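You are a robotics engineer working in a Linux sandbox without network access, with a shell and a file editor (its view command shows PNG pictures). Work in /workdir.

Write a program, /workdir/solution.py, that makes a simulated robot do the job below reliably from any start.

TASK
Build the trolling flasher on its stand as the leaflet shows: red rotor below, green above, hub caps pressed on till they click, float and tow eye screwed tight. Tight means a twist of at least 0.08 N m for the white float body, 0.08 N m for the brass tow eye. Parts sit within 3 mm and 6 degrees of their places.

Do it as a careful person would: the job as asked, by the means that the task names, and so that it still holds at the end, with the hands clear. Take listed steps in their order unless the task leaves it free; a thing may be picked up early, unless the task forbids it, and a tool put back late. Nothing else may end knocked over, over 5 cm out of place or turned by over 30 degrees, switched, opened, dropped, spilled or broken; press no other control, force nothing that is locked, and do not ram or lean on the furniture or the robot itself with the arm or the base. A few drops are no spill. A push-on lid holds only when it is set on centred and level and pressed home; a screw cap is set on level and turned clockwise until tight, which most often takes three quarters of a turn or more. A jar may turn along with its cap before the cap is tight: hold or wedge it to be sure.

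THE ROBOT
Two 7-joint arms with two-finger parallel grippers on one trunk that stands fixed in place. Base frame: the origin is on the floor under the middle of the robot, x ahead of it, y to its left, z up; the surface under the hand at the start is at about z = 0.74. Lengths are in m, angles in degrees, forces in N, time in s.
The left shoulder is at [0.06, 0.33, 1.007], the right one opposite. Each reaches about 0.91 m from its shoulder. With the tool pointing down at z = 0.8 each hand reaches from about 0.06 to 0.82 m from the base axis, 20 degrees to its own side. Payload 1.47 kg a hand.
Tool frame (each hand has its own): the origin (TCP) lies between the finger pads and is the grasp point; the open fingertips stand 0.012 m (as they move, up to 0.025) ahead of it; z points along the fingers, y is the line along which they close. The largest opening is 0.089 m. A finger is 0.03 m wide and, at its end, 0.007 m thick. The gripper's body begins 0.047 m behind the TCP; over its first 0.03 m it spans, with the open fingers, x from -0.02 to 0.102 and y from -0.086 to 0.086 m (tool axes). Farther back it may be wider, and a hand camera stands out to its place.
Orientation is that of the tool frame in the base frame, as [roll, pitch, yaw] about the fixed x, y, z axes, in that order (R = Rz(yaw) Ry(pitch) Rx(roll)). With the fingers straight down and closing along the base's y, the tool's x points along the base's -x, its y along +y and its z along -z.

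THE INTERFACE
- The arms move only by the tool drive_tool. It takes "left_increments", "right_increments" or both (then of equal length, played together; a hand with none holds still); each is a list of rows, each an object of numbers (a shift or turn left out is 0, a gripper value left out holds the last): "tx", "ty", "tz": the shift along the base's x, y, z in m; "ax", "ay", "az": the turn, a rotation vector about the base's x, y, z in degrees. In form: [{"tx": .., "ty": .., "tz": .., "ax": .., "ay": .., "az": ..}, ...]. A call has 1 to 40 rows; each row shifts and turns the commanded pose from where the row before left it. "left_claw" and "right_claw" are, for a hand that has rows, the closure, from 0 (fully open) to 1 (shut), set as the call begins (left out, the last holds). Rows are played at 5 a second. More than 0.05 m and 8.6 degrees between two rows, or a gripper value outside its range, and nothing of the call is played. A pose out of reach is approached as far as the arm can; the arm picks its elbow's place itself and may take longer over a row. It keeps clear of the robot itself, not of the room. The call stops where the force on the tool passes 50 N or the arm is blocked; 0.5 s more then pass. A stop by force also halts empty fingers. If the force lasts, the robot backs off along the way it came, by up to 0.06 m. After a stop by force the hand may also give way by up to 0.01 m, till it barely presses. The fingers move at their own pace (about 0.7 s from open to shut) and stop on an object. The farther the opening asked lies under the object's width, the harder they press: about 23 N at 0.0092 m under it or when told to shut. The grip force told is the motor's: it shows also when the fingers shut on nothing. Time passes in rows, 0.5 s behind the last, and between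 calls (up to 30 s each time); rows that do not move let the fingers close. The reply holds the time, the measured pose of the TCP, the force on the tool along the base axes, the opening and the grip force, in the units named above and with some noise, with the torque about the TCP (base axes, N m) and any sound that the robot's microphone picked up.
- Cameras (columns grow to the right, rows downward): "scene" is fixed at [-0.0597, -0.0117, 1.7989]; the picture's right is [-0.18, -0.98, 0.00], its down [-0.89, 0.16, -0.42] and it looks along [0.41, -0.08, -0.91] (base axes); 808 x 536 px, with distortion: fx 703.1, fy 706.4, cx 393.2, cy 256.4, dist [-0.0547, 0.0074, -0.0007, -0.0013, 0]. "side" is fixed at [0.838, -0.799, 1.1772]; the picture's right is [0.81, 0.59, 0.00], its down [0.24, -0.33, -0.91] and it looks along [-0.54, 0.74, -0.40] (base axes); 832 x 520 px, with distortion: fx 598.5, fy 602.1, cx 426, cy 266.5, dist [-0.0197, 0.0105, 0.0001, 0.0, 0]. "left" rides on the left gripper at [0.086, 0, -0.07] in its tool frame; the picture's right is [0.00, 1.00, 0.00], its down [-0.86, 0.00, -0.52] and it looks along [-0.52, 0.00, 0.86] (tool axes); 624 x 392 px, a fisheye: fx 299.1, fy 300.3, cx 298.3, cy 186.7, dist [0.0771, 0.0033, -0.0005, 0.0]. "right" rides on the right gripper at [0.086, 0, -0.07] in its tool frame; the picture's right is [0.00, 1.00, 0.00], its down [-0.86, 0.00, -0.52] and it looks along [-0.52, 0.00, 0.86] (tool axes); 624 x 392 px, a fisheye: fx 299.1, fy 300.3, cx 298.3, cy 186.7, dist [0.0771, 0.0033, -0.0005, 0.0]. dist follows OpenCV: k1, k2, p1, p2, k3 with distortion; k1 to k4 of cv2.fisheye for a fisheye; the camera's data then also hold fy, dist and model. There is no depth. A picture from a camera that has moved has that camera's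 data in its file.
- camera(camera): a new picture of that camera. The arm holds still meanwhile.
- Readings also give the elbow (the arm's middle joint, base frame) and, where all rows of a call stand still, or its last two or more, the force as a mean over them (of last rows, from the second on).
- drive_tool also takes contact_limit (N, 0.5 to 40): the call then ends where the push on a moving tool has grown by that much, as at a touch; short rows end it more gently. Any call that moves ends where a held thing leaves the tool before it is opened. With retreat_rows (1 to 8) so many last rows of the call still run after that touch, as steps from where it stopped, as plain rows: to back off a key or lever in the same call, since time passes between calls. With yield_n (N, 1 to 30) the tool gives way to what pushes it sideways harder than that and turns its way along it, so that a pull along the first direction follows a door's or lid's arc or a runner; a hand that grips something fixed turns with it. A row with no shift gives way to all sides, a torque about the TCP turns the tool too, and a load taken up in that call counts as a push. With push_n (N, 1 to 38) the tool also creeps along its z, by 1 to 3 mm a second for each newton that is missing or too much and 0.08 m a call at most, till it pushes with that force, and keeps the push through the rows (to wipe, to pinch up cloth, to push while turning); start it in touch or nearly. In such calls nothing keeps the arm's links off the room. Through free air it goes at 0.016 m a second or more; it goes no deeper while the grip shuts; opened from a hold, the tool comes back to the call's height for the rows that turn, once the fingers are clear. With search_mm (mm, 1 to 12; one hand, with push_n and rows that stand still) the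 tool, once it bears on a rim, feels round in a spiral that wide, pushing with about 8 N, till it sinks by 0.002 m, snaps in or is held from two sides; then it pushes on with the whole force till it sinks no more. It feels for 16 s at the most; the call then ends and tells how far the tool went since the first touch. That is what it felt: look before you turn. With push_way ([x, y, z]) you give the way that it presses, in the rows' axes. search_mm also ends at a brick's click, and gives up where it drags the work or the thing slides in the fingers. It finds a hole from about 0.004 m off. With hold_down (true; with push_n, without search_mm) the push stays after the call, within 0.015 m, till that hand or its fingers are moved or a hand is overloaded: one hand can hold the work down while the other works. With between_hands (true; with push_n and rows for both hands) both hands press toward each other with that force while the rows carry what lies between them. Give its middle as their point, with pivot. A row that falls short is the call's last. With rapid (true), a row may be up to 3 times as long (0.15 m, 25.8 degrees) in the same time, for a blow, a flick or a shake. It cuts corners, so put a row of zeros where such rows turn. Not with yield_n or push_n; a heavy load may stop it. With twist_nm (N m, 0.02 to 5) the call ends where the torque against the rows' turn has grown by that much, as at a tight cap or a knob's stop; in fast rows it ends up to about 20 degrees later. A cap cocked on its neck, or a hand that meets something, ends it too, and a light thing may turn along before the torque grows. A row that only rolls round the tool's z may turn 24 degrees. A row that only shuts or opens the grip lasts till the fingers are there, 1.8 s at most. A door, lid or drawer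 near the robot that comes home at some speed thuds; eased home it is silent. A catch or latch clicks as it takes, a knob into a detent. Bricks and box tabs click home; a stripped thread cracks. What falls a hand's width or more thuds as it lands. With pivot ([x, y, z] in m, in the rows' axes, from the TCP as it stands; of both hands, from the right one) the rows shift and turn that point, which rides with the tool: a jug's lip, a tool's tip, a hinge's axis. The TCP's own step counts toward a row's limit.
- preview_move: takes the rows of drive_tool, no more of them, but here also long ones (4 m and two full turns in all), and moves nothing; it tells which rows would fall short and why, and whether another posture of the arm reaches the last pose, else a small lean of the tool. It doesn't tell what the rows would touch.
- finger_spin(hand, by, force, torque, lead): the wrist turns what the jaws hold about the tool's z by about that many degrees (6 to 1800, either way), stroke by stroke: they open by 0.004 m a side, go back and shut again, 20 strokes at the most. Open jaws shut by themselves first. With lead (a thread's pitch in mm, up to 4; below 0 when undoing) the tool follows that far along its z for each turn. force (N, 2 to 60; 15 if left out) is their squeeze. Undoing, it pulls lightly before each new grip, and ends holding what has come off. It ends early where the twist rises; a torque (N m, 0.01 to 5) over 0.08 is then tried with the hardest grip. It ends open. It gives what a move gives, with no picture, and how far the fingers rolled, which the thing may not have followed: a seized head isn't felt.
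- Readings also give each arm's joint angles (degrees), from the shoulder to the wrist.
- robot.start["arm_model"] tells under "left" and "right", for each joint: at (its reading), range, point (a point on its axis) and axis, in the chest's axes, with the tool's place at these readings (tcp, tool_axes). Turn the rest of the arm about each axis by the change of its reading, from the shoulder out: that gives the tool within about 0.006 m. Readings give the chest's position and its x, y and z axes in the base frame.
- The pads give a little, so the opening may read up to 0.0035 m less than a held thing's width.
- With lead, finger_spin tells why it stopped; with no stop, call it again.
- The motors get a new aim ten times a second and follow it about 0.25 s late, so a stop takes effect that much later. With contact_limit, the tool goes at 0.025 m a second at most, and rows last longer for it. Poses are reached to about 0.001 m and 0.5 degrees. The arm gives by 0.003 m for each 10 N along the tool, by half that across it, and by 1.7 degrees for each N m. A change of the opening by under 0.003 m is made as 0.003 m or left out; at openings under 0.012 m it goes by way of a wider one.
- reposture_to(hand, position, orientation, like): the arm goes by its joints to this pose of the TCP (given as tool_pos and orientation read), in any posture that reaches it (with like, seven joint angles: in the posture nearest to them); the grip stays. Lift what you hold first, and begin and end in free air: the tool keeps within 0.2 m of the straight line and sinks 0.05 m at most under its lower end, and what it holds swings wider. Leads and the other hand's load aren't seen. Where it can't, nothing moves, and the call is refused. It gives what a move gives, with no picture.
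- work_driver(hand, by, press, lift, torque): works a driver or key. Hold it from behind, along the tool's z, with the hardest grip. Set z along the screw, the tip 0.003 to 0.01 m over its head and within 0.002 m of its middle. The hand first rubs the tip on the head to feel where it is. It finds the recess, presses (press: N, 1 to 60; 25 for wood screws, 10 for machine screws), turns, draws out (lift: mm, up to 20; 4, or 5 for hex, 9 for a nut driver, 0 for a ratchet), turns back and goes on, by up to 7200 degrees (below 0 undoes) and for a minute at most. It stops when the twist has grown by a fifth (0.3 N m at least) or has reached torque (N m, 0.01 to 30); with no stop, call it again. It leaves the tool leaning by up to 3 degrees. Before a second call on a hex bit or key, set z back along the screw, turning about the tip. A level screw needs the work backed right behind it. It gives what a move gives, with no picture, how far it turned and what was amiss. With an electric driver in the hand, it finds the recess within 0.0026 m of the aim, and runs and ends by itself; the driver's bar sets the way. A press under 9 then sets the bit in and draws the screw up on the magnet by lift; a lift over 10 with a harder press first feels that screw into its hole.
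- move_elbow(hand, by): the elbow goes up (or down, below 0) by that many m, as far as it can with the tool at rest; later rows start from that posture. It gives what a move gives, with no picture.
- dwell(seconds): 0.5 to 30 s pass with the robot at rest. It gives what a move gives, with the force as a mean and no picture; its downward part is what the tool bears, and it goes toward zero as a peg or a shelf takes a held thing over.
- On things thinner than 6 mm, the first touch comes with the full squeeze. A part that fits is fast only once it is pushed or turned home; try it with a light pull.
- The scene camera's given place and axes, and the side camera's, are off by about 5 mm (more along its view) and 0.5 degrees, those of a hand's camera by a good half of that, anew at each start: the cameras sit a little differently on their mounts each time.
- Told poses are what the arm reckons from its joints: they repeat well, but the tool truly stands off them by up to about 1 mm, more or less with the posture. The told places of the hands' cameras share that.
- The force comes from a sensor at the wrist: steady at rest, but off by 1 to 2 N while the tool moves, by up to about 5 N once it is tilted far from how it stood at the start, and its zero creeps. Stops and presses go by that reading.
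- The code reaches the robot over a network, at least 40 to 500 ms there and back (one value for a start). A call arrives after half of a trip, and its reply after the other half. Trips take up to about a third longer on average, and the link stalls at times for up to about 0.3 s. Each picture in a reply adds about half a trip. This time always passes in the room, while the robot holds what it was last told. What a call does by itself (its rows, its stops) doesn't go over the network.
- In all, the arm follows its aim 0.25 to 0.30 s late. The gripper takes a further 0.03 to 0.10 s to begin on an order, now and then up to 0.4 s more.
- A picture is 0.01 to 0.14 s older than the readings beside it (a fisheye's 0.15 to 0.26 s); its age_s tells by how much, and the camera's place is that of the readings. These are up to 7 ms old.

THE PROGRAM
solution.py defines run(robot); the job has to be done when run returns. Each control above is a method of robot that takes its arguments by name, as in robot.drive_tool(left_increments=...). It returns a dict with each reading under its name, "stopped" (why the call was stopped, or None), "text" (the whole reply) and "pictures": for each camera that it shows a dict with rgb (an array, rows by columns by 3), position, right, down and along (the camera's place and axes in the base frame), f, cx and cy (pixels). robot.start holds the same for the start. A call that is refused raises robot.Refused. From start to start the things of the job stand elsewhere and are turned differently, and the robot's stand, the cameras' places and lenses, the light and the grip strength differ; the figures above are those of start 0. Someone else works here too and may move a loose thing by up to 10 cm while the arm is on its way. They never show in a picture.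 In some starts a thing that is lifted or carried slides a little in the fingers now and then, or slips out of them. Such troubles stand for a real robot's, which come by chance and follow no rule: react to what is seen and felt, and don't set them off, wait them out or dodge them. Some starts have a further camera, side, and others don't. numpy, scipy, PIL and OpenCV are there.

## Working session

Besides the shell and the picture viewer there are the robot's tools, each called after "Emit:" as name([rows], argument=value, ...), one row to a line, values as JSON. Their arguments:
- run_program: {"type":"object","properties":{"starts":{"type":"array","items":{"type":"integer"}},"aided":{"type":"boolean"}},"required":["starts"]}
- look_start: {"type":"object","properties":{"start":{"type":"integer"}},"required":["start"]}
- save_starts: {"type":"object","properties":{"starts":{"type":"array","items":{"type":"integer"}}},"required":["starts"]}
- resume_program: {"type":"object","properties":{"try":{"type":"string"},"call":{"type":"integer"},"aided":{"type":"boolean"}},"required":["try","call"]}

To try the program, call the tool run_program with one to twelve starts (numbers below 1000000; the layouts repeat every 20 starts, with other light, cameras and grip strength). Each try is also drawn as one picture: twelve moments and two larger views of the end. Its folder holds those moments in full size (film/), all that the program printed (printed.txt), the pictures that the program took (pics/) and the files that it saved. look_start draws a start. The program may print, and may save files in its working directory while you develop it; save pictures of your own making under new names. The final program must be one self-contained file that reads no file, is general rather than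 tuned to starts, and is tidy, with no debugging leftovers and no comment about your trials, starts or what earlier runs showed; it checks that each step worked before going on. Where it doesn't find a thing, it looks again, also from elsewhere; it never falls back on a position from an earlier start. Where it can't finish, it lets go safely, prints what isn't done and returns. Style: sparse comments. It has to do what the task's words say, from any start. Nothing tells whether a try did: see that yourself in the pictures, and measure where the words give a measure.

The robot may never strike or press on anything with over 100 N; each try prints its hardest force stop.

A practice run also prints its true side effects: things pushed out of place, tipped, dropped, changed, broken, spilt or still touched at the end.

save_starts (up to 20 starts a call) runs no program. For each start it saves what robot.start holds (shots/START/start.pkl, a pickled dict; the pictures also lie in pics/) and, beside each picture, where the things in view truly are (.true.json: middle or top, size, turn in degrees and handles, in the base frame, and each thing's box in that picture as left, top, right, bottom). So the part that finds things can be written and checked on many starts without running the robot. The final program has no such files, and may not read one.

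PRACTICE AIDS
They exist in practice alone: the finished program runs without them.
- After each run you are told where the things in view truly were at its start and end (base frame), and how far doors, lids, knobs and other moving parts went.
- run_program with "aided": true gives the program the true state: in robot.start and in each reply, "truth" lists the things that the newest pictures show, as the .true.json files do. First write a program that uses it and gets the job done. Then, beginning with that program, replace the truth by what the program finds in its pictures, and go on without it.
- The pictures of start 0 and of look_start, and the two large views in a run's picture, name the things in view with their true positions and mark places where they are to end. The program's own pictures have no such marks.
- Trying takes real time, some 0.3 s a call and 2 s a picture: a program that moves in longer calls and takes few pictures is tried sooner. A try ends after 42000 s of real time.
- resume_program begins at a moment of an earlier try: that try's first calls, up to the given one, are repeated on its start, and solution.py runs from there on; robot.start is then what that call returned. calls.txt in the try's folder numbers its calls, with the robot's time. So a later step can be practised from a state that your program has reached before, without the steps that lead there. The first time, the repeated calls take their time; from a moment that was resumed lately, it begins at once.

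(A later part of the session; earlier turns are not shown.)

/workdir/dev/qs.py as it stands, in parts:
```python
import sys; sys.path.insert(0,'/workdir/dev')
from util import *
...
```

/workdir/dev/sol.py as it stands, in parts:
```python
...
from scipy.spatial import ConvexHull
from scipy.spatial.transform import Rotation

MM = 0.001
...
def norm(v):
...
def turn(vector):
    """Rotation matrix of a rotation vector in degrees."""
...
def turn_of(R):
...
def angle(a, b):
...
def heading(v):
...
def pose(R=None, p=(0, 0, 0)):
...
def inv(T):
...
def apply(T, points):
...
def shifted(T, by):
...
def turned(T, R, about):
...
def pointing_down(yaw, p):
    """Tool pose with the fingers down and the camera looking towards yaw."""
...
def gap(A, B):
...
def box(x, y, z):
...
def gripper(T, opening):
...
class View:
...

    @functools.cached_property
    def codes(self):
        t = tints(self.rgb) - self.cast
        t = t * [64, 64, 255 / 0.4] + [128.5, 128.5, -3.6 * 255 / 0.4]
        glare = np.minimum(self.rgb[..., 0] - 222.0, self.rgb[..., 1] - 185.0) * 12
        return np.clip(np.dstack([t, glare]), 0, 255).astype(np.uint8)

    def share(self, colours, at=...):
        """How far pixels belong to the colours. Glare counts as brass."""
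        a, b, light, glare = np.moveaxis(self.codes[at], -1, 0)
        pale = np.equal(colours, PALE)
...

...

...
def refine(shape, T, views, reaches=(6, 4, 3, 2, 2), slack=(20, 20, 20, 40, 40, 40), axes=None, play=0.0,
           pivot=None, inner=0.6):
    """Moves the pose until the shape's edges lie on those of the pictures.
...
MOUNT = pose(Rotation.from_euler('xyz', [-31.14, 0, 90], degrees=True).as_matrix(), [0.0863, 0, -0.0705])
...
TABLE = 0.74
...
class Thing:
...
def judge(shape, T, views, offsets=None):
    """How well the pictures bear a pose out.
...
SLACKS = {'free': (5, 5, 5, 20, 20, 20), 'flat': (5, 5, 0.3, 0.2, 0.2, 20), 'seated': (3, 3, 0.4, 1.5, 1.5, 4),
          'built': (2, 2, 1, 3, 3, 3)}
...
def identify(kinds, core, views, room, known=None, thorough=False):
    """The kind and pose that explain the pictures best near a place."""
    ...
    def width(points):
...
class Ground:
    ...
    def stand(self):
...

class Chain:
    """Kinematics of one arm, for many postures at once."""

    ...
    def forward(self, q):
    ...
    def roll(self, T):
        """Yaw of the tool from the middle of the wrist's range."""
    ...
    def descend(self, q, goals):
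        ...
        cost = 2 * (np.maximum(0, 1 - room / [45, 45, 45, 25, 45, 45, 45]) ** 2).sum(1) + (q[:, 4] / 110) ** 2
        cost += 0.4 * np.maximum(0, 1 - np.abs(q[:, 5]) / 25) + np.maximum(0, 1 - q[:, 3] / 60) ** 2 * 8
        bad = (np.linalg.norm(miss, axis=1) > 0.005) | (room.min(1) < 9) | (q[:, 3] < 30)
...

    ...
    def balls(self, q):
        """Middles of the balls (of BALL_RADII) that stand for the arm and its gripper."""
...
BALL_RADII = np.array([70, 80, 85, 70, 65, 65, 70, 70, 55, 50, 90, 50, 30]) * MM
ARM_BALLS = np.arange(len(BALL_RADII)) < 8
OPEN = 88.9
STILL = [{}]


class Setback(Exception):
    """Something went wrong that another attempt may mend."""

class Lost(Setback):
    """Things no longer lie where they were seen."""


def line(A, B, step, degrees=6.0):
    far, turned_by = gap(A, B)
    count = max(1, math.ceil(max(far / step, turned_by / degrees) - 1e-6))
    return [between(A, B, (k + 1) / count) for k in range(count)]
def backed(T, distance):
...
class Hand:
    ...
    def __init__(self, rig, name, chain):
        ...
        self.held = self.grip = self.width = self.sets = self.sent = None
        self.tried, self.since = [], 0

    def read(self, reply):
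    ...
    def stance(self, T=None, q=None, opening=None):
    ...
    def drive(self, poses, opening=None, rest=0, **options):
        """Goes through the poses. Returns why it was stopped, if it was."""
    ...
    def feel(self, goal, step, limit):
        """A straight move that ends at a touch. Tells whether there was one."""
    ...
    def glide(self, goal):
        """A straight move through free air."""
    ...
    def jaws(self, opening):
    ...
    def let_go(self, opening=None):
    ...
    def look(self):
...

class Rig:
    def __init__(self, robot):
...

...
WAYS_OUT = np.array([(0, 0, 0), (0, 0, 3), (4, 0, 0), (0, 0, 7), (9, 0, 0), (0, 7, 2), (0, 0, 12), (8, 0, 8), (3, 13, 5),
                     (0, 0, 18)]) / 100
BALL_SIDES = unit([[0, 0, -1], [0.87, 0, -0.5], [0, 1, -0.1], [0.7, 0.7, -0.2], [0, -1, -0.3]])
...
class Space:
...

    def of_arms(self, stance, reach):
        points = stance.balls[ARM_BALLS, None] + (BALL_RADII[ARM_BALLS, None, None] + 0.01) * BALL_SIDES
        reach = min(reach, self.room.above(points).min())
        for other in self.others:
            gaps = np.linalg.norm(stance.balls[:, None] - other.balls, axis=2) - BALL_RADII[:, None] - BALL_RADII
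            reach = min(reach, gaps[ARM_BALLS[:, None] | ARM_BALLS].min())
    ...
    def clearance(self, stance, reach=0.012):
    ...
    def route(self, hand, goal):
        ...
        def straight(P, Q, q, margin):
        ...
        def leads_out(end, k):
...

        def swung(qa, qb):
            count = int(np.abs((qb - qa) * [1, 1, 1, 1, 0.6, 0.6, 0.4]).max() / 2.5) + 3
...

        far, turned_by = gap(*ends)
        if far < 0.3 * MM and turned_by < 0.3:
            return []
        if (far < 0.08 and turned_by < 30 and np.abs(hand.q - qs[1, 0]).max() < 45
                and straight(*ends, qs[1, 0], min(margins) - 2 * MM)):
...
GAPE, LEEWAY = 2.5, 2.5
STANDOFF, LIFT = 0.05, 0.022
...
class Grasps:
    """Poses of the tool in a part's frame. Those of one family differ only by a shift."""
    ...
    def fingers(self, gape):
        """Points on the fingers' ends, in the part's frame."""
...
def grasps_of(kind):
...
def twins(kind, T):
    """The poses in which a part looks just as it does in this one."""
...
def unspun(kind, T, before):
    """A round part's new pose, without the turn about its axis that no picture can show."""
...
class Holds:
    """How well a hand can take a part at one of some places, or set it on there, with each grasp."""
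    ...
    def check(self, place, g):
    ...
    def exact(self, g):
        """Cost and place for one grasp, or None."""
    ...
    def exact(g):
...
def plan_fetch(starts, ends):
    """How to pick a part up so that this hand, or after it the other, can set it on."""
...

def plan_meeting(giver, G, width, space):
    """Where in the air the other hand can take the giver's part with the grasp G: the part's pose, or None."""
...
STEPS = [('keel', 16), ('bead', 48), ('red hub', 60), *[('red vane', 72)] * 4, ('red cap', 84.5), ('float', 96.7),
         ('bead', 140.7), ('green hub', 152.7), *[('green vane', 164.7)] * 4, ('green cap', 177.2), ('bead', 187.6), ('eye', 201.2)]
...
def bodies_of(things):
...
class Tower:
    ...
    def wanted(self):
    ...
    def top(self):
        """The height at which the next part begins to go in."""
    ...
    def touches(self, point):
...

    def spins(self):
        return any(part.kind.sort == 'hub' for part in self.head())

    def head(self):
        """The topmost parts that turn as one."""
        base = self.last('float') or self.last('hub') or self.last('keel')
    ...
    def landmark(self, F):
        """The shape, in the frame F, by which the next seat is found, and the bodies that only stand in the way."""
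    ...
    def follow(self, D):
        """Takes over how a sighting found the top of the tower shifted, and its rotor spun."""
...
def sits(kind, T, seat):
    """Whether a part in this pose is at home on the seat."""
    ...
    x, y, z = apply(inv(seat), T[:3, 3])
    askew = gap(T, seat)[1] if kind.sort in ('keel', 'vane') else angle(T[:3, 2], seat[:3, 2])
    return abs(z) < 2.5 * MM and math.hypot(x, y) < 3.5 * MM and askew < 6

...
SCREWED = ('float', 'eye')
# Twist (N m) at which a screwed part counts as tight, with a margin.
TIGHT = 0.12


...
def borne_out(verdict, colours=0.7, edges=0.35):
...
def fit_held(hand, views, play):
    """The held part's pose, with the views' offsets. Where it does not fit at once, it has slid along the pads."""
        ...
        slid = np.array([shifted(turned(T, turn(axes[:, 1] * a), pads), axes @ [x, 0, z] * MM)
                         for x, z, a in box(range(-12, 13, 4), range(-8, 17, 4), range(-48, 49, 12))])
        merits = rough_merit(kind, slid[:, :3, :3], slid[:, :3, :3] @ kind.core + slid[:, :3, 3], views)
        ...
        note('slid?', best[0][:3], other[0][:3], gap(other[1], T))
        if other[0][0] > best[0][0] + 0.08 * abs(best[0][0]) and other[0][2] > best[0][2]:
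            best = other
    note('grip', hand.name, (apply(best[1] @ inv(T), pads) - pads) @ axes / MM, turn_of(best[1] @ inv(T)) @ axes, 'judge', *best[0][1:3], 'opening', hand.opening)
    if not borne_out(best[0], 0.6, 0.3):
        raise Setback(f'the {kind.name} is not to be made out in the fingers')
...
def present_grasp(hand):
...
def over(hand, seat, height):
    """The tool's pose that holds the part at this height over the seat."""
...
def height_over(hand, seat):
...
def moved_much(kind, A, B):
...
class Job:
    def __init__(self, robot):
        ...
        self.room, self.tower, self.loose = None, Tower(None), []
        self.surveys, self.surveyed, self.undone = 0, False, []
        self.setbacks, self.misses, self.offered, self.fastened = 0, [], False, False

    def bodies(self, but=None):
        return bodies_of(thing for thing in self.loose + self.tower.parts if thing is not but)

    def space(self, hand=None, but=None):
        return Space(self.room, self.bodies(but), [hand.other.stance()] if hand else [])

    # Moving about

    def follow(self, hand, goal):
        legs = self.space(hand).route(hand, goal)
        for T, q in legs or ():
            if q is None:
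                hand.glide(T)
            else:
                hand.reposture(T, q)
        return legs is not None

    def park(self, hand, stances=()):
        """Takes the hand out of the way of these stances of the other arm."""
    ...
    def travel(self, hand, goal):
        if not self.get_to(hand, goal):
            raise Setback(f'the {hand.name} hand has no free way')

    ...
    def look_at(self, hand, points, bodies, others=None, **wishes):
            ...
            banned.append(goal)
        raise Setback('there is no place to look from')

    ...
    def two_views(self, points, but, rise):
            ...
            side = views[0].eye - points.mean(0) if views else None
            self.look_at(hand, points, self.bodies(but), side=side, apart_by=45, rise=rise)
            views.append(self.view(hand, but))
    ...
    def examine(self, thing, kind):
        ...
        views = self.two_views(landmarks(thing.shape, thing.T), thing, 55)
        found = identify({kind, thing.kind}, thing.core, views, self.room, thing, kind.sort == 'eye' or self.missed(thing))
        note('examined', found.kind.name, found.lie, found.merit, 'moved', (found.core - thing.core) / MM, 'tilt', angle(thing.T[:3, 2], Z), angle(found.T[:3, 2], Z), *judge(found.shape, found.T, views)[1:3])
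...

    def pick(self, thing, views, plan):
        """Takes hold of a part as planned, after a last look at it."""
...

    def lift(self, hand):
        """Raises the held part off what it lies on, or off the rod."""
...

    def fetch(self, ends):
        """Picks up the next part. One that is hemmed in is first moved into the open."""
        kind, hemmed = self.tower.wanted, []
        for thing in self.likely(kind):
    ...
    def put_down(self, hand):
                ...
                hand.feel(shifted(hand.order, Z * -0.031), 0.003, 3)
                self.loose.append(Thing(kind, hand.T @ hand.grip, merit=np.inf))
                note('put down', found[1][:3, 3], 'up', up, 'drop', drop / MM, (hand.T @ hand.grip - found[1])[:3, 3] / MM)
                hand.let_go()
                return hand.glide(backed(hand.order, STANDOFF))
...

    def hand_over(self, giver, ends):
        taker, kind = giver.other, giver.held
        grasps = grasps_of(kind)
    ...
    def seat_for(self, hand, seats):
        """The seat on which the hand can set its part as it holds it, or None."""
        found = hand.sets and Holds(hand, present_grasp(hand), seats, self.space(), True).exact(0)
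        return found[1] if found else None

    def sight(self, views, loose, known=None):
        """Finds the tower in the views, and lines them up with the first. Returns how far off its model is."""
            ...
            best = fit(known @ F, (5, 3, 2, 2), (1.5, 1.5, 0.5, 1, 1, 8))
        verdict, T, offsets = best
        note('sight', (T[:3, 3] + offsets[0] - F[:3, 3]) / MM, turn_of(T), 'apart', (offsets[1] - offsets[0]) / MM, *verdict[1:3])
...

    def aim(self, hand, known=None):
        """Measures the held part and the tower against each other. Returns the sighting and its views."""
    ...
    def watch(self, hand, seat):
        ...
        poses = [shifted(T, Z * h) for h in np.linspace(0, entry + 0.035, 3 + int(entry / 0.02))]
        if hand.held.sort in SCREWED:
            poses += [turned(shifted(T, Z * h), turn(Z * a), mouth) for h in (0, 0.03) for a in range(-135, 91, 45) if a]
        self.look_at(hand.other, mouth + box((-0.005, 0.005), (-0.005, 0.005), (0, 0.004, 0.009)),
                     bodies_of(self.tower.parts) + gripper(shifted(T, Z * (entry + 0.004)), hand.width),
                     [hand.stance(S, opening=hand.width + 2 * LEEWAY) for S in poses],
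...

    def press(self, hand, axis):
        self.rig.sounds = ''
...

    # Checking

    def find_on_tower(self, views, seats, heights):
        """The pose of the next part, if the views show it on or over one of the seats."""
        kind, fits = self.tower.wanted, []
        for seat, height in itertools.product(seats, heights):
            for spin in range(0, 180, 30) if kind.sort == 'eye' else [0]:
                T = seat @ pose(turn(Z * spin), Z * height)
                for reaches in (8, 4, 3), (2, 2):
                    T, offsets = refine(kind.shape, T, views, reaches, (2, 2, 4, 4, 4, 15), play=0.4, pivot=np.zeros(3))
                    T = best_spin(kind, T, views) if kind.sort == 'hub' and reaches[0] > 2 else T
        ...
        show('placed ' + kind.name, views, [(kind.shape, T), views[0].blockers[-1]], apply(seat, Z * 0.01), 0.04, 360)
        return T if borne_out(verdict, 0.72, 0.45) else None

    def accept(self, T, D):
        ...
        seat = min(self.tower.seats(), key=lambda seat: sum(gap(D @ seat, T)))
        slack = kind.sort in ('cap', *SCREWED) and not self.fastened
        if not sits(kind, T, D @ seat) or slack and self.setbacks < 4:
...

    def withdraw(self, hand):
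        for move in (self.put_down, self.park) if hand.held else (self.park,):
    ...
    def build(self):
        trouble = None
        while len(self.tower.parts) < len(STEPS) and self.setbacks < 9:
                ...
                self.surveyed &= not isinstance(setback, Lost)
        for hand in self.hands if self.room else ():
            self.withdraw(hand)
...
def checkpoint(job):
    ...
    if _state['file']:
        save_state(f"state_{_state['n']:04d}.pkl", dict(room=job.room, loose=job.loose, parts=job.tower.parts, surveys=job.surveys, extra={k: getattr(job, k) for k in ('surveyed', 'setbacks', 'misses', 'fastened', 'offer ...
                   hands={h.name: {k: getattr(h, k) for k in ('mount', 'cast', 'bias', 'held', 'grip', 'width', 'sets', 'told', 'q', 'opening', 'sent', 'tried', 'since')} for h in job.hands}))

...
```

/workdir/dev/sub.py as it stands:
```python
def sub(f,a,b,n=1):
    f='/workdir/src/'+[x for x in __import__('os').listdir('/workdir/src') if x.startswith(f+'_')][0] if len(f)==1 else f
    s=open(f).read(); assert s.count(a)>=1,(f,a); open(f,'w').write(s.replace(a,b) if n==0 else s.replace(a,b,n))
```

View /workdir/tmp/m.jpg

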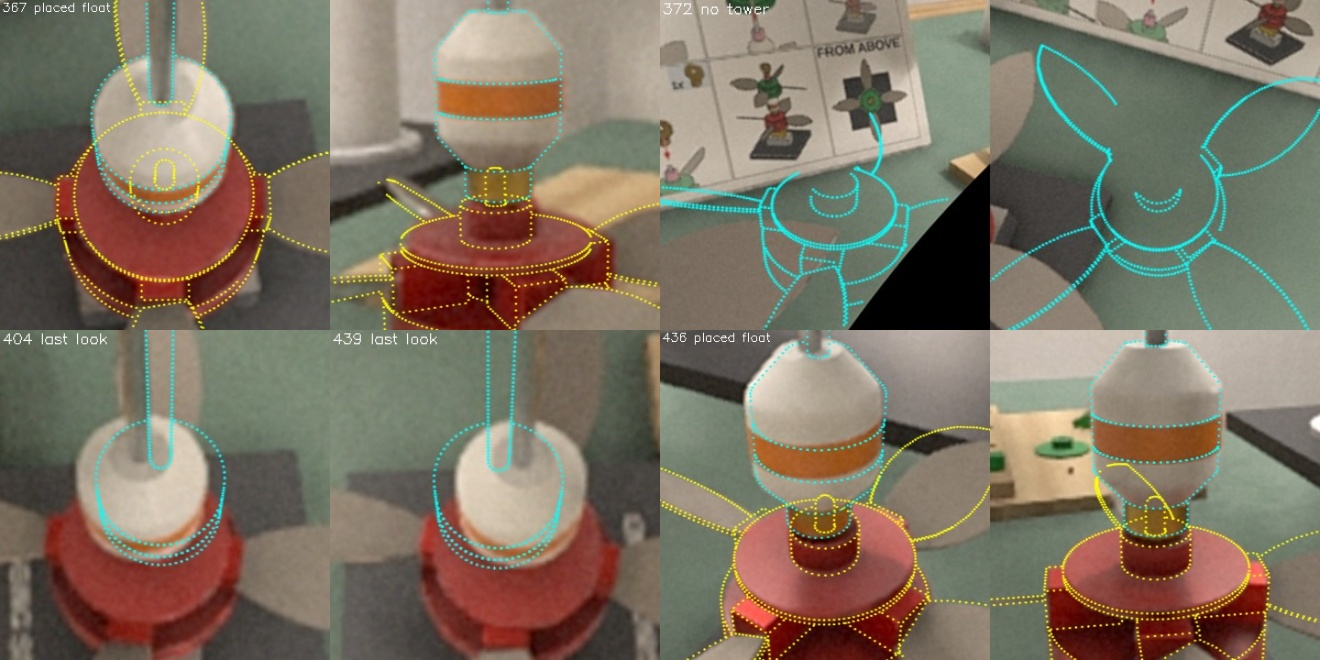

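```bash
cd /workdir; cp -r src tmp/src_c7; cat > tmp/ed.py <<'E'
import sys; sys.path.insert(0,'/workdir/dev')
from sub import sub
def between(f,a,b,new):
    import os
    f='/workdir/src/'+[x for x in os.listdir('/workdir/src') if x.startswith(f+'_')][0]
    s=open(f).read(); i=s.index(a); j=s.index(b,i); open(f,'w').write(s[:i]+new+s[j:])

# ---- arm
sub('h',"cost += 0.4 * np.maximum(0, 1 - np.abs(q[:, 5]) / 25) +","cost += 3 * np.maximum(0, 1 - np.abs(q[:, 5]) / 25) +")
sub('i','''class Lost(Setback):
    """Things no longer lie where they were seen."""
''','''class Lost(Setback):
    """Things no longer lie where they were seen."""


class Blocked(Setback):
    """An arm finds no way from where it is."""
''')
sub('i','''        self.tried, self.since = [], 0''','''        self.tried = []''')
sub('i','''    def of_arms(self, stance, reach):
        points = stance.balls[ARM_BALLS, None] + (BALL_RADII[ARM_BALLS, None, None] + 0.01) * BALL_SIDES
        reach = min(reach, self.room.above(points).min())
''','''    @functools.cached_property
    def tall(self):
        points = np.vstack([np.empty((0, 3))] + [apply(T, shape.cloud[::6]) for shape, T in self.bodies])
        return points[points[:, 2] > TABLE + 0.06]

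    def of_arms(self, stance, reach):
        points = stance.balls[ARM_BALLS, None] + (BALL_RADII[ARM_BALLS, None, None] + 0.01) * BALL_SIDES
        reach = min(reach, self.room.above(points).min())
        reach = (cdist(self.tall, stance.balls[:10]) - BALL_RADII[:10]).min(initial=reach)
''')
sub('i',"gaps = np.linalg.norm(stance.balls[:, None] - other.balls, axis=2) - BALL_RADII[:, None] - BALL_RADII","gaps = cdist(stance.balls, other.balls) - BALL_RADII[:, None] - BALL_RADII")
sub('a',"from scipy.spatial.transform","from scipy.spatial.distance import cdist\nfrom scipy.spatial.transform")
between('i','        def swung(qa, qb):','ZZZ' if 0 else '        far, turned_by = gap(*ends)','''        def swung(qa, qb, direct):
            count = int(np.abs((qb - qa) * [1, 1, 1, 1, 0.6, 0.6, 0.4]).max() / 2.5) + 3
            steps = np.linspace(qa, qb, count)
            poses = hand.chain.forward(steps)[0]
            points = poses[:, :3, 3]
            stray = np.linalg.norm(points - np.linspace(points[0], points[-1], count), axis=1).max()
            if direct != (stray < 0.18 and points[:, 2].min() > points[[0, -1], 2].min() - 0.04):
                return False
            order = np.argsort(np.arange(1, count - 1) * 0.618 % 1) + 1
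            return all(self.clearance(hand.stance(poses[k], steps[k])) > 0.009 for k in order)

''')
s=open('/workdir/src/i_hand.py').read(); i=s.index('        if (far < 0.08 and turned_by < 30')
open('/workdir/src/i_hand.py','w').write(s[:i]+'''        if (far < 0.08 and turned_by < 30 and np.abs(hand.q - qs[1, 0]).max() < 45 and not locks(hand.q, qs[1, 0])
                and straight(*ends, qs[1, 0], min(margins) - 2 * MM)):
            return [(goal, None)]
        detours = np.linalg.norm(WAYS_OUT, axis=1) + WAYS_OUT.any(1) * (0.06 + locks(qs, qs[:, :1]))
        pairs = sorted(itertools.product(*map(np.flatnonzero, usable)), key=lambda k: detours[0, k[0]] + detours[1, k[1]])
        for direct, (a, b) in itertools.product((True, False), pairs):
            if leads_out(0, a) and leads_out(1, b) and swung(qs[0, a], qs[1, b], direct):
                return [(ways[0, a], None)] * bool(a) + [(ways[1, b], qs[1, b])] + [(goal, None)] * bool(b)
        return None
''')
sub('h','''class Chain:''','''def locks(qa, qb):
    """Whether the wrist comes straight between two postures. Rows wind the arm up there."""
    return np.minimum(np.abs(qa[..., 5]), np.abs(qb[..., 5])) * np.sign(qa[..., 5] * qb[..., 5]) < 8


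class Chain:''')
sub('i','''class Rig:''','''class Turning:
    """A hand that turns a part about its axis. Angles count clockwise from where the hand stands."""

    def __init__(self, hand, part):
        self.hand, self.start, self.centre, self.axis = hand, hand.T, part[:3, 3], part[:3, 2]

    @property
    def reached(self):
        return -turn_of(self.hand.order @ inv(self.start)) @ self.axis

    @property
    def twist(self):
        return (self.hand.moment + np.cross(self.hand.T[:3, 3] - self.centre, self.hand.force)) @ self.axis

    def to(self, goal, step, sunk=0.0, **options):
        angles = np.linspace(self.reached, goal, math.ceil(abs(goal - self.reached) / step) + 1)[1:]
        poses = [shifted(turned(self.start, turn(self.axis * -a), self.centre), self.axis * -sunk) for a in angles]
        return self.hand.drive(poses, **options)

    def screw(self, first, last, strokes, width, opening, step):
        """Turns from the first angle to the last with each new grip. Tells whether the part became tight."""
        hand, resisted = self.hand, 0
        for stroke in range(strokes):
            hand.let_go(opening)
            hand.sent = hand.told
            if self.to(first, step, rest=3, rapid=step > 8):
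                raise Setback(f'the {hand.name} arm was held up')
            idle, twist, stopped = self.twist, 0, False
            hand.jaws(0)
            if abs(hand.opening - width) > 3:
                raise Lost('the part to be screwed is not between the fingers')
            for _ in range(20):
                if self.reached > last - 1:
                    break
                if stopped or twist > 0.045:
                    stopped = self.to(self.reached + 5, 6, 0.003, rest=3)
                else:
                    stopped = self.to(last, 6, 0.0015, rest=3, twist_nm=0.06)
                twist = self.twist - idle
                resisted += twist > 0.045
                note('stroke', stroke, self.reached, twist, hand.force, hand.opening, hand.T[:3, 3] / MM)
                if twist > 1.6 * TIGHT or resisted > 12:
                    return twist > 1.2 * TIGHT
        return False


class Rig:''')
sub('i','''STILL = [{}]
''','''STILL = [{}]
# The twist (N m) from which a screwed part is tight.
TIGHT = 0.08
''')

# ---- tower
sub('k','''    askew = gap(T, seat)[1] if kind.sort in ('keel', 'vane') else angle(T[:3, 2], seat[:3, 2])
    return abs(z) < 2.5 * MM and math.hypot(x, y) < 3.5 * MM and askew < 6''','''    askew = gap(T, seat)[1] if kind.sort in ('keel', 'vane') else angle(T[:3, 2], seat[:3, 2])
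    return abs(z) < 2.5 * MM and math.hypot(x, y) < 3.5 * MM and (askew < 6 or kind.sort == 'bead')''')

# ---- planning
sub('j','''def plan_meeting(''','''# A grasp of the float's body, leaning so that its rod passes the gripper's housing.
WRENCH = Grasps([(pointing_down(0, Z * 0.025) @ pose(turn(Y * -30)) @ pose(None, [0.003, 0, -0.014]), 30, 0, False, 0)])


def plan_wrench(hand, part, space):
    """Cost and stances (pose and posture) for a stroke of 60 degrees with that grasp."""
    holds = Holds(hand, WRENCH, twins(FLOAT_KIND, part)[::-1], space, False)
    q, count = holds.q[:, 0], len(holds.places)
    costs = np.array([(np.isfinite(holds.bounds[k, 0]) and holds.check(k, 0) or [np.inf])[0] for k in range(count)])
    steps = (np.arange(count)[:, None] + np.arange(5)) % count
    costs = np.where(np.ptp(q[steps], axis=1).max(1) < 100, costs[steps].max(1), np.inf)
    return costs.min(), [(holds.places[k] @ WRENCH.T[0], q[k]) for k in steps[costs.argmin()]]


def plan_meeting(''')
sub('j','FLOAT_KIND',"KINDS['float']")

# ---- job
sub('l','''# Twist (N m) at which a screwed part counts as tight, with a margin.
TIGHT = 0.12
''','''# Where a part is tried, one after the other, until it goes in.
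PECKS = [0.9 * MM * math.sqrt(k) * turn(Z * 137.5 * k) @ X for k in range(14)]
''')
sub('l',"box(range(-12, 13, 4), range(-8, 17, 4), range(-48, 49, 12))","box(range(-8, 9, 4), range(-4, 13, 4), (-12, 0, 12))")
sub('l',"if other[0][0] > best[0][0] + 0.08 * abs(best[0][0]) and other[0][2] > best[0][2]:","if other[0][0] > best[0][0] + 0.15 * abs(best[0][0]) and other[0][2] > best[0][2] + 0.03:")
sub('l',"if not borne_out(best[0], 0.6, 0.3):","if not borne_out(best[0], 0.45, 0.3):")
between('l',"        self.surveys, self.surveyed, self.undone","    def space(self",'''        self.surveys, self.surveyed, self.undone = 0, False, []
        self.offered = self.unseen = None
        self.start_afresh()

    def start_afresh(self):
        self.setbacks, self.since, self.misses, self.fastened = 0, 0, [], False
        for hand in self.hands:
            hand.tried = []

    @property
    def holder(self):
        return next((hand for hand in self.hands if hand.held), None)

    def bodies(self, but=None):
        """The parts, with the next one on its seat as long as it may be there unseen."""
        unseen = [(self.tower.wanted.shape, self.room.stand @ self.offered)] if self.unseen and not self.holder else []
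        return bodies_of(thing for thing in self.loose + self.tower.parts if thing is not but) + unseen

''')
sub('l',"raise Setback(f'the {hand.name} hand has no free way')","raise Blocked(f'the {hand.name} hand has no free way')")
sub('l',"raise Setback('there is no place to look from')","raise Blocked('there is no place to look from')")
sub('l',"self.look_at(hand, points, self.bodies(but), side=side, apart_by=45, rise=rise)","""hiders = bodies_of(thing for thing in self.loose + self.tower.parts if thing is not but)
            self.look_at(hand, points, hiders, side=side, apart_by=45, rise=rise)""")
sub('l',"""        found = identify({kind, thing.kind}, thing.core, views, self.room, thing, kind.sort == 'eye' or self.missed(thing))""","""        doubtful = kind.sort == 'eye' or self.missed(thing) or thing.merit == np.inf
        found = identify({kind, thing.kind}, thing.core, views, self.room, thing, doubtful)""")
between('l',"    def pick(self","    def lift(self",'''    def last_look(self, hand, thing, views):
        """A part's pose as the hand that is about to take it sees it."""
        kind, view = thing.kind, self.view(hand, thing)
        if thing.lie == 'built':
            view.claimed[:] = 0
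        T, offsets = refine(kind.shape, thing.T, [view] + views, (8, 5, 3, 2, 2), SLACKS[thing.lie], play=0.8)
        T = unspun(kind, shifted(T, offsets[0]), thing.T)
        verdict = judge(kind.shape, T, [view])
        note('last look', (apply(T, kind.core) - thing.core) / MM, gap(T, thing.T)[1], *verdict[1:3])
        show('last look', [view], [(kind.shape, T)], thing.core)
        if not borne_out(verdict, 0.5 if kind.sort == 'eye' else 0.65, 0.3):
            raise Lost(f'the {kind.name} has been moved')
        return T

    def pick(self, thing, views, plan):
        """Takes hold of a part as planned."""
        kind, (_, hand, grasps, g, place, purpose) = thing.kind, plan
        goal = place @ grasps.T[g]
        note('plan', plan[0], hand.name, 'width', grasps.width[g], 'q', grasps.cost[g], 'lean', angle(goal[:3, 2], -Z), purpose, 'model' if grasps is grasps_of(kind) else 'rough')
        hand.tried.append(goal)
        self.stand_off(hand, goal, grasps.width[g])
        self.misses.append(thing.core)
        T = self.last_look(hand, thing, views)
        self.grasp(hand, kind, grasps, g, T @ inv(thing.T) @ goal, self.bodies(thing) + [(kind.shape, T)], purpose == 'move')
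        self.loose.remove(thing)
        self.since = self.setbacks
        return hand

''')
sub('l',"""    def fetch(self, ends):
        \"\"\"Picks up the next part. One that is hemmed in is first moved into the open.\"\"\"
        kind, hemmed = self.tower.wanted, []""","""    def ends(self):
        grasps, seats = grasps_of(self.tower.wanted), self.tower.seats()
        return {hand: Holds(hand, grasps, self.handy(hand, seats, grasps.T[grasps.sets.argmax()]), self.space(), True) for hand in self.hands}

    def fetch(self):
        \"\"\"Picks up the next part. One that is hemmed in is first moved into the open.\"\"\"
        kind, ends, hemmed = self.tower.wanted, self.ends(), []""")
sub('l',"self.handy(hand, seats, grasps.T[grasps.sets.argmax()])","seats")
sub('l',"""                self.loose.append(Thing(kind, hand.T @ hand.grip, merit=np.inf))
""","""                self.loose.append(Thing(kind, hand.T @ hand.grip, merit=np.inf))
                self.offered = self.unseen = None
""")
sub('l',"""    def hand_over(self, giver, ends):
        taker, kind = giver.other, giver.held""","""    def hand_over(self, giver):
        taker, kind, ends = giver.other, giver.held, self.ends()""")
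sub('l','''        found = hand.sets and Holds(hand, present_grasp(hand), seats, self.space(), True).exact(0)
''','''        if hand.held.sort in SCREWED:
            seats = seats[np.abs(hand.chain.roll(seats @ inv(hand.grip))) < 45]
        found = hand.sets and len(seats) and Holds(hand, present_grasp(hand), seats, self.space(), True).exact(0)
''')
between('l',"    def sight(self","        verdict, T, offsets = best",'''    def sight(self, views, loose):
        """Finds the tower in the views, and lines them up with the first. Returns how far off its model is."""
        F = pose(None, [*self.room.stand[:2, 3], self.tower.top()])
        shape, rest = self.tower.landmark(F)
        for view in views:
            view.blockers = rest + loose

        def fit(spin):
            T, offsets = refine(shape, F @ pose(turn(Z * spin)), views, (10, 5, 3, 2, 2), (4, 4, 0.7, 1, 1, 8), play=1.0,
                                pivot=np.zeros(3))
            return judge(shape, T, views, offsets), T, offsets

        best = fit(0)
        for spins in self.tower.spins():
            if not borne_out(best[0], 0.85, 0.62):
                other = max(map(fit, spins), key=lambda found: found[0][0])
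                note('spun?', best[0][:3], other[0][:3], turn_of(other[1]))
                best = other if other[0][0] > best[0][0] + 0.02 * abs(best[0][0]) else best
''')
sub('k','''    def spins(self):
        return any(part.kind.sort == 'hub' for part in self.head())
''','''    def spins(self):
        """The angles by which the top rotor may have spun unseen: the likelier ones, then the others."""
        sorts = [part.kind.sort for part in self.head()]
        return [(-36, -24, -12, 12, 24, 36), range(48, 313, 12)][:('hub' in sorts) + (sorts.count('vane') % 4 > 0)]
''')
between('l',"    def aim(self","    def press(self",'''    def aim(self, hand):
        """Measures the held part and the tower against each other. Returns the sighting and its views."""
        views = [hand.look(), hand.other.look()]
        D = self.sight(views, [(hand.held.shape, hand.T @ hand.grip)])
        hand.grip = inv(hand.T) @ fit_held(hand, views, 0.25)[0]
        show('aim ' + hand.held.name, views, [(hand.held.shape, hand.T @ hand.grip), views[0].blockers[-1]], apply(hand.T, hand.grip[:3, 3]), 0.035, 360)
        return D, views

    def watch(self, hand, seat):
        """Takes the other hand to where it sees the part go in, out of the way of all that follows."""
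        entry, T = self.tower.entry(), seat @ inv(hand.grip)
        mouth = apply(seat, Z * entry)
        poses = [shifted(T, Z * h) for h in np.linspace(0, entry + 0.035, 3 + int(entry / 0.02))]
        if hand.held.sort in SCREWED:
            poses += [turned(shifted(T, Z * h), turn(Z * a), mouth) for h in (0, 0.035) for a in range(-90, 91, 30) if a]
        self.look_at(hand.other, mouth + box((-0.005, 0.005), (-0.005, 0.005), (0, 0.004, 0.009)),
                     bodies_of(self.tower.parts) + gripper(shifted(T, Z * (entry + 0.004)), hand.width),
                     [hand.stance(S, opening=hand.width + 2 * LEEWAY) for S in poses],
                     side=apply(hand.T, MOUNT[:3, 3]) - mouth, rise=30)

    def set_on(self, hand, nominal):
        kind, grip, above = hand.held, hand.grip, over(hand, nominal, self.tower.entry() + 0.022)
        if (hand.other.T - self.room.stand)[1, 3] * hand.other.side < 0.02:
            self.park(hand.other, [hand.stance()])
        self.travel(hand, above)
        self.watch(hand, nominal)
        D, views = self.aim(hand)
        if gap(D @ nominal, nominal)[0] > 0.007 or kind.sort == 'vane' and abs(heading(D[:3, 0])) > 6:
            self.tower.follow(D)
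            raise Setback('the tower has shifted')
        if moved_much(kind, grip, hand.grip) and self.seat_for(hand, np.array([nominal])) is None:
            raise Setback(f'the {kind.name} has slid in the fingers')
        self.offered = inv(self.room.stand) @ nominal
        if not self.insert(hand, D @ nominal):
            hand.glide(shifted(hand.order, Z * 0.015))
            raise Setback(f'the {kind.name} does not go in')
        self.finish(hand, kind, D @ nominal)
        later = [hand.look(), hand.other.look()]
        for view, before in zip(later, views):
            view.T, view.blockers = shifted(view.T, before.trim), before.blockers
        T = self.find_on_tower(later, [D @ nominal], [0])
        if T is None or not self.accept(T, D):
            self.tower.follow(D)
            if not self.mend():
                raise Lost(f'the {kind.name} is not in its place')

    def insert(self, hand, seat):
        """Lowers the part onto its seat. Where it lands on the rim, it is tried round about. Tells whether it went in."""
        kind, entry = hand.held, self.tower.entry()
        hand.drive(line(hand.order, over(hand, seat, entry + 0.004), 0.01), rest=5 * (kind.sort in SCREWED))
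        free = hand.force[2]
        note('before descent', apply(inv(seat) @ hand.T, hand.grip[:3, 3]) / MM, 'entry', entry / MM, 'lean', angle(hand.T[:3, 2], -Z), free)
        for offset in PECKS:
            place = shifted(seat, offset)
            if offset.any():
                hand.drive(line(hand.order, over(hand, place, max(height_over(hand, seat), entry + 0.002)), 0.01, 8))
            mouth = over(hand, place, max(entry - 0.008, 0))
            hand.drive(line(hand.order, mouth, 0.0015) + line(mouth, over(hand, place, -0.002), 0.003), contact_limit=6)
            note('down', apply(inv(seat) @ hand.T, hand.grip[:3, 3]) / MM, hand.force)
            if kind.sort in SCREWED:
                if self.takes_thread(hand, seat, free):
                    return True
            elif height_over(hand, seat) < entry - 0.003:
                return True
            else:
                hand.drive([shifted(hand.order, Z * 0.003)])
        return False

    def takes_thread(self, hand, seat, free):
        """Gives the part a quarter turn and a light pull, under which the tower's weight shows if it holds."""
        turning = Turning(hand, seat)
        turning.to(90, 8, 0.0015, twist_nm=0.1)
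        down = hand.order
        hand.drive([shifted(down, Z * 0.0055)], rest=6)
        note('pulled', turning.reached, hand.force[2] - free)
        if hand.force[2] > free - 0.8:
            return False
        hand.held, self.turning = None, turning
        hand.drive([down])
        return True

    def finish(self, hand, kind, seat):
        """Brings a part that has gone in home, lets go and draws back."""
        axis = seat[:3, 2]
        try:
            if kind.sort in SCREWED:
                self.fastened = self.turning.screw(-90, 90, *{'float': (8, 5, 14), 'eye': (11, 4, 38)}[kind.sort], 22.5)
            elif kind.sort == 'cap':
                self.fastened = self.press(hand, seat)
            elif kind.sort in ('keel', 'vane') and height_over(hand, seat) > 0.002:
                hand.feel(shifted(hand.order, axis * -(height_over(hand, seat) + 0.004)), 0.0015, 13)
                note('pushed on', height_over(hand, seat) / MM, hand.force)
        finally:
            hand.let_go(hand.width + 2 * LEEWAY)
            hand.glide(shifted(hand.order, axis * 0.035))

''')
between('l',"    def press(self","    # Checking",'''    def press(self, hand, seat):
        """Presses a cap on. One that has jammed on the rod is first let slide down. Tells whether it clicked."""
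        if height_over(hand, seat) > 0.004:
            hand.let_go()
            hand.feel(over(hand, seat, 0.001), 0.003, 6)
            hand.jaws(0)
        self.rig.sounds = ''
        for limit in (22, 31, 40):
            hand.feel(shifted(hand.order, seat[:3, 2] * -0.036), 0.001, limit)
            note('pressed', limit, hand.T[:3, 3] / MM, self.rig.sounds)
            if 'snap' in self.rig.sounds or 'click' in self.rig.sounds:
                return True
        return False

    def tighten(self):
        """Turns the float tight by its body, as its thin rod slips in the fingers."""
        part = self.tower.parts[-1]
        plans = {hand: plan_wrench(hand, part.T, self.space(but=part)) for hand in self.hands}
        hand = min(plans, key=lambda hand: plans[hand][0])
        cost, stances = plans[hand]
        note('wrench', hand.name, cost, stances[0][1], stances[-1][1])
        if cost == np.inf:
            raise Setback('the float cannot be reached')
        self.park(hand.other, [hand.stance(T, q) for T, q in stances])
        self.stand_off(hand, stances[0][0], 30)
        T = self.last_look(hand, part, [])
        T = shifted(part.T, apply(T, part.kind.core) - part.core)
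        self.grasp(hand, part.kind, WRENCH, 0, T @ inv(part.T) @ stances[0][0], self.bodies(part))
        try:
            self.slack = not Turning(hand, T).screw(0, 60, 20, 30, 42, 8)
        finally:
            hand.let_go(OPEN)
            hand.glide(backed(hand.order, STANDOFF))
        if self.slack:
            raise Setback('the float is not tight')

''')
sub('l',"""                    T, offsets = refine(kind.shape, T, views, reaches, (2, 2, 4, 4, 4, 15), play=0.4, pivot=np.zeros(3))""","""                    T, offsets = refine(kind.shape, T, views, reaches, (2, 2, 4, lean, lean, 15), play=0.4, pivot=np.zeros(3))""")
sub('l',"""        kind, fits = self.tower.wanted, []
""","""        kind, fits = self.tower.wanted, []
        lean = 4 if kind.sort == 'vane' else 2
""")
sub('l',"return T if borne_out(verdict, 0.72, 0.45) else None","return T if borne_out(verdict, 0.5 if kind.sort == 'eye' else 0.72, 0.45) else None")
between('l',"        slack = kind.sort in ('cap', *SCREWED) and","    def withdraw(self",'''        slack = kind.sort in ('cap', 'eye') and not self.fastened
        if not sits(kind, T, D @ seat) or slack and self.setbacks < 4:
            return False
        self.undone += [f'making the {kind.name} fast'] * slack
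        spin = heading((inv(D) @ T @ inv(seat))[:3, 0]) if kind.sort in ('hub', 'eye') else 0
        self.tower.parts.append(Thing(kind, seat @ pose(turn(Z * spin)), 'built'))
        self.tower.follow(D)
        self.loose = [thing for thing in self.loose if not self.tower.touches(thing.core)]
        self.offered = self.unseen = None
        self.slack = kind.sort == 'float' and not self.fastened
        self.start_afresh()
        return True

    def mend(self):
        """Looks whether the next part is on the tower, and goes on from there if it is."""
        kind, seats, entry = self.tower.wanted, self.tower.seats(), self.tower.entry()
        seats = seats if kind.sort == 'vane' else seats[:1]
        self.loose, self.unseen = [thing for thing in self.loose if thing.lie != 'built'], True
        views = self.two_views(np.vstack([apply(T, box((-0.01, 0.01), (-0.01, 0.01), (0.005, 0.012))) for T in seats]), None, 35)
        self.unseen = False
        for view in views:
            view.claimed[:] = 0
        D = self.sight(views, [(kind.shape, seats[0])] * (kind.sort != 'vane'))
        T = self.find_on_tower(views, D @ seats, np.arange(0, entry + 0.002, 0.007))
        if T is None:
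            self.tower.follow(D)
            return False
        if self.accept(T, D):
            return True
        thing, seat = Thing(kind, T, 'built'), D @ seats[0]
        self.loose = [thing] + [other for other in self.loose if norm(other.core - thing.core) > 0.012]
        plan = plan_fetch(self.holds(thing, grasps_of(kind)), self.ends())
        if not plan:
            raise Lost(f'the {kind.name} is stuck on the tower')
        hand = self.pick(thing, views, plan)
        if kind.sort in SCREWED:
            hand.drive([], rest=5)
            again = self.takes_thread(hand, seat, hand.force[2])
        else:
            again = kind.sort == 'cap' and plan.purpose == 'set' and height_over(hand, seat) < entry - 0.003
        if again:
            self.finish(hand, kind, seat)
        else:
            self.lift(hand)
        raise Setback(f'the {kind.name} did not sit right')

    # The whole of it

    def advance(self):
        """Takes the next part one stage further."""
        hand = self.holder
        if hand and (not self.surveyed or self.setbacks - self.since > 2):
            return self.put_down(hand)
        if not self.surveyed:
            return self.survey()
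        checkpoint(self)
        if hand:
            seat = self.seat_for(hand, self.tower.seats())
            return self.hand_over(hand) if seat is None else self.set_on(hand, seat)
        if self.slack and self.setbacks < 3:
            return self.tighten()
        if self.offered is None or not self.mend():
            self.fetch()

    def regroup(self):
        for hand in 2 * self.hands:
            self.park(hand, [hand.other.stance()])

''')
between('l',"        trouble = None","        for hand in self.hands if self.room",'''        trouble, blocked = None, False
        while len(self.tower.parts) < len(STEPS) and self.setbacks < 9:
            try:
                if blocked:
                    blocked = False
                    self.regroup()
                self.advance()
            except (Setback, self.rig.robot.Refused) as setback:
                note('SETBACK', type(setback).__name__, setback)
                trouble, self.setbacks = setback, self.setbacks + 1
                self.surveyed &= not isinstance(setback, Lost)
                blocked, self.unseen = isinstance(setback, Blocked), self.offered is not None
''')
sub('l',"self.offered = self.unseen = None\n        self.start_afresh()\n\n    def start_afresh","self.offered, self.unseen, self.slack, self.turning = None, False, False, None\n        self.start_afresh()\n\n    def start_afresh")
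sub('l',"self.offered = self.unseen = None","self.offered, self.unseen = None, False",0)
sub('/workdir/dev/devtools.py',"('surveyed', 'setbacks', 'misses', 'fastened', 'offered', 'undone')","('surveyed', 'setbacks', 'misses', 'fastened', 'offered', 'undone', 'unseen', 'slack', 'since')")
sub('/workdir/dev/devtools.py',"'sent', 'tried', 'since')","'sent', 'tried')")
E
python tmp/ed.py && dev/build.sh && python -m pyflakes dev/sol.py; cat dev/aimsum.py
```

```text
import sys,pickle,numpy as np,glob
np.set_printoptions(precision=2,suppress=True)
res=[r for f in glob.glob(f'/workdir/tmp/aims_{sys.argv[1]}?.pkl') for r in pickle.load(open(f,'rb'))]
for i in (0,1):
  for sort in ('keel','bead','hub','vane','cap'):
    rs=[r for r in res if r['i']==i and sort in r['kind'] and r['err']]
    if not rs: continue
    e=np.array([r['err'][0]-r['err'][1] for r in rs]); lat=np.hypot(e[:,0],e[:,1])
    print(i,sort,len(rs),'lat med/90/max',np.quantile(lat,[.5,.9,1]),'z mean/sd',np.array([e[:,2].mean(),e[:,2].std()]),'| held z',np.array([f([r['err'][0][2] for r in rs]) for f in (np.mean,np.std)]),'tower z',np.array([f([r['err'][1][2] for r in rs]) for f in (np.mean,np.std)]))
print([(r['run'][4:],r['n'],r['i'],r['kind'],(r['err'][0]-r['err'][1]).round(1).tolist()) for r in res if r['err'] and np.hypot(*(r['err'][0]-r['err'][1])[:2])>2.3])
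python3.13: No module named pyflakes
```

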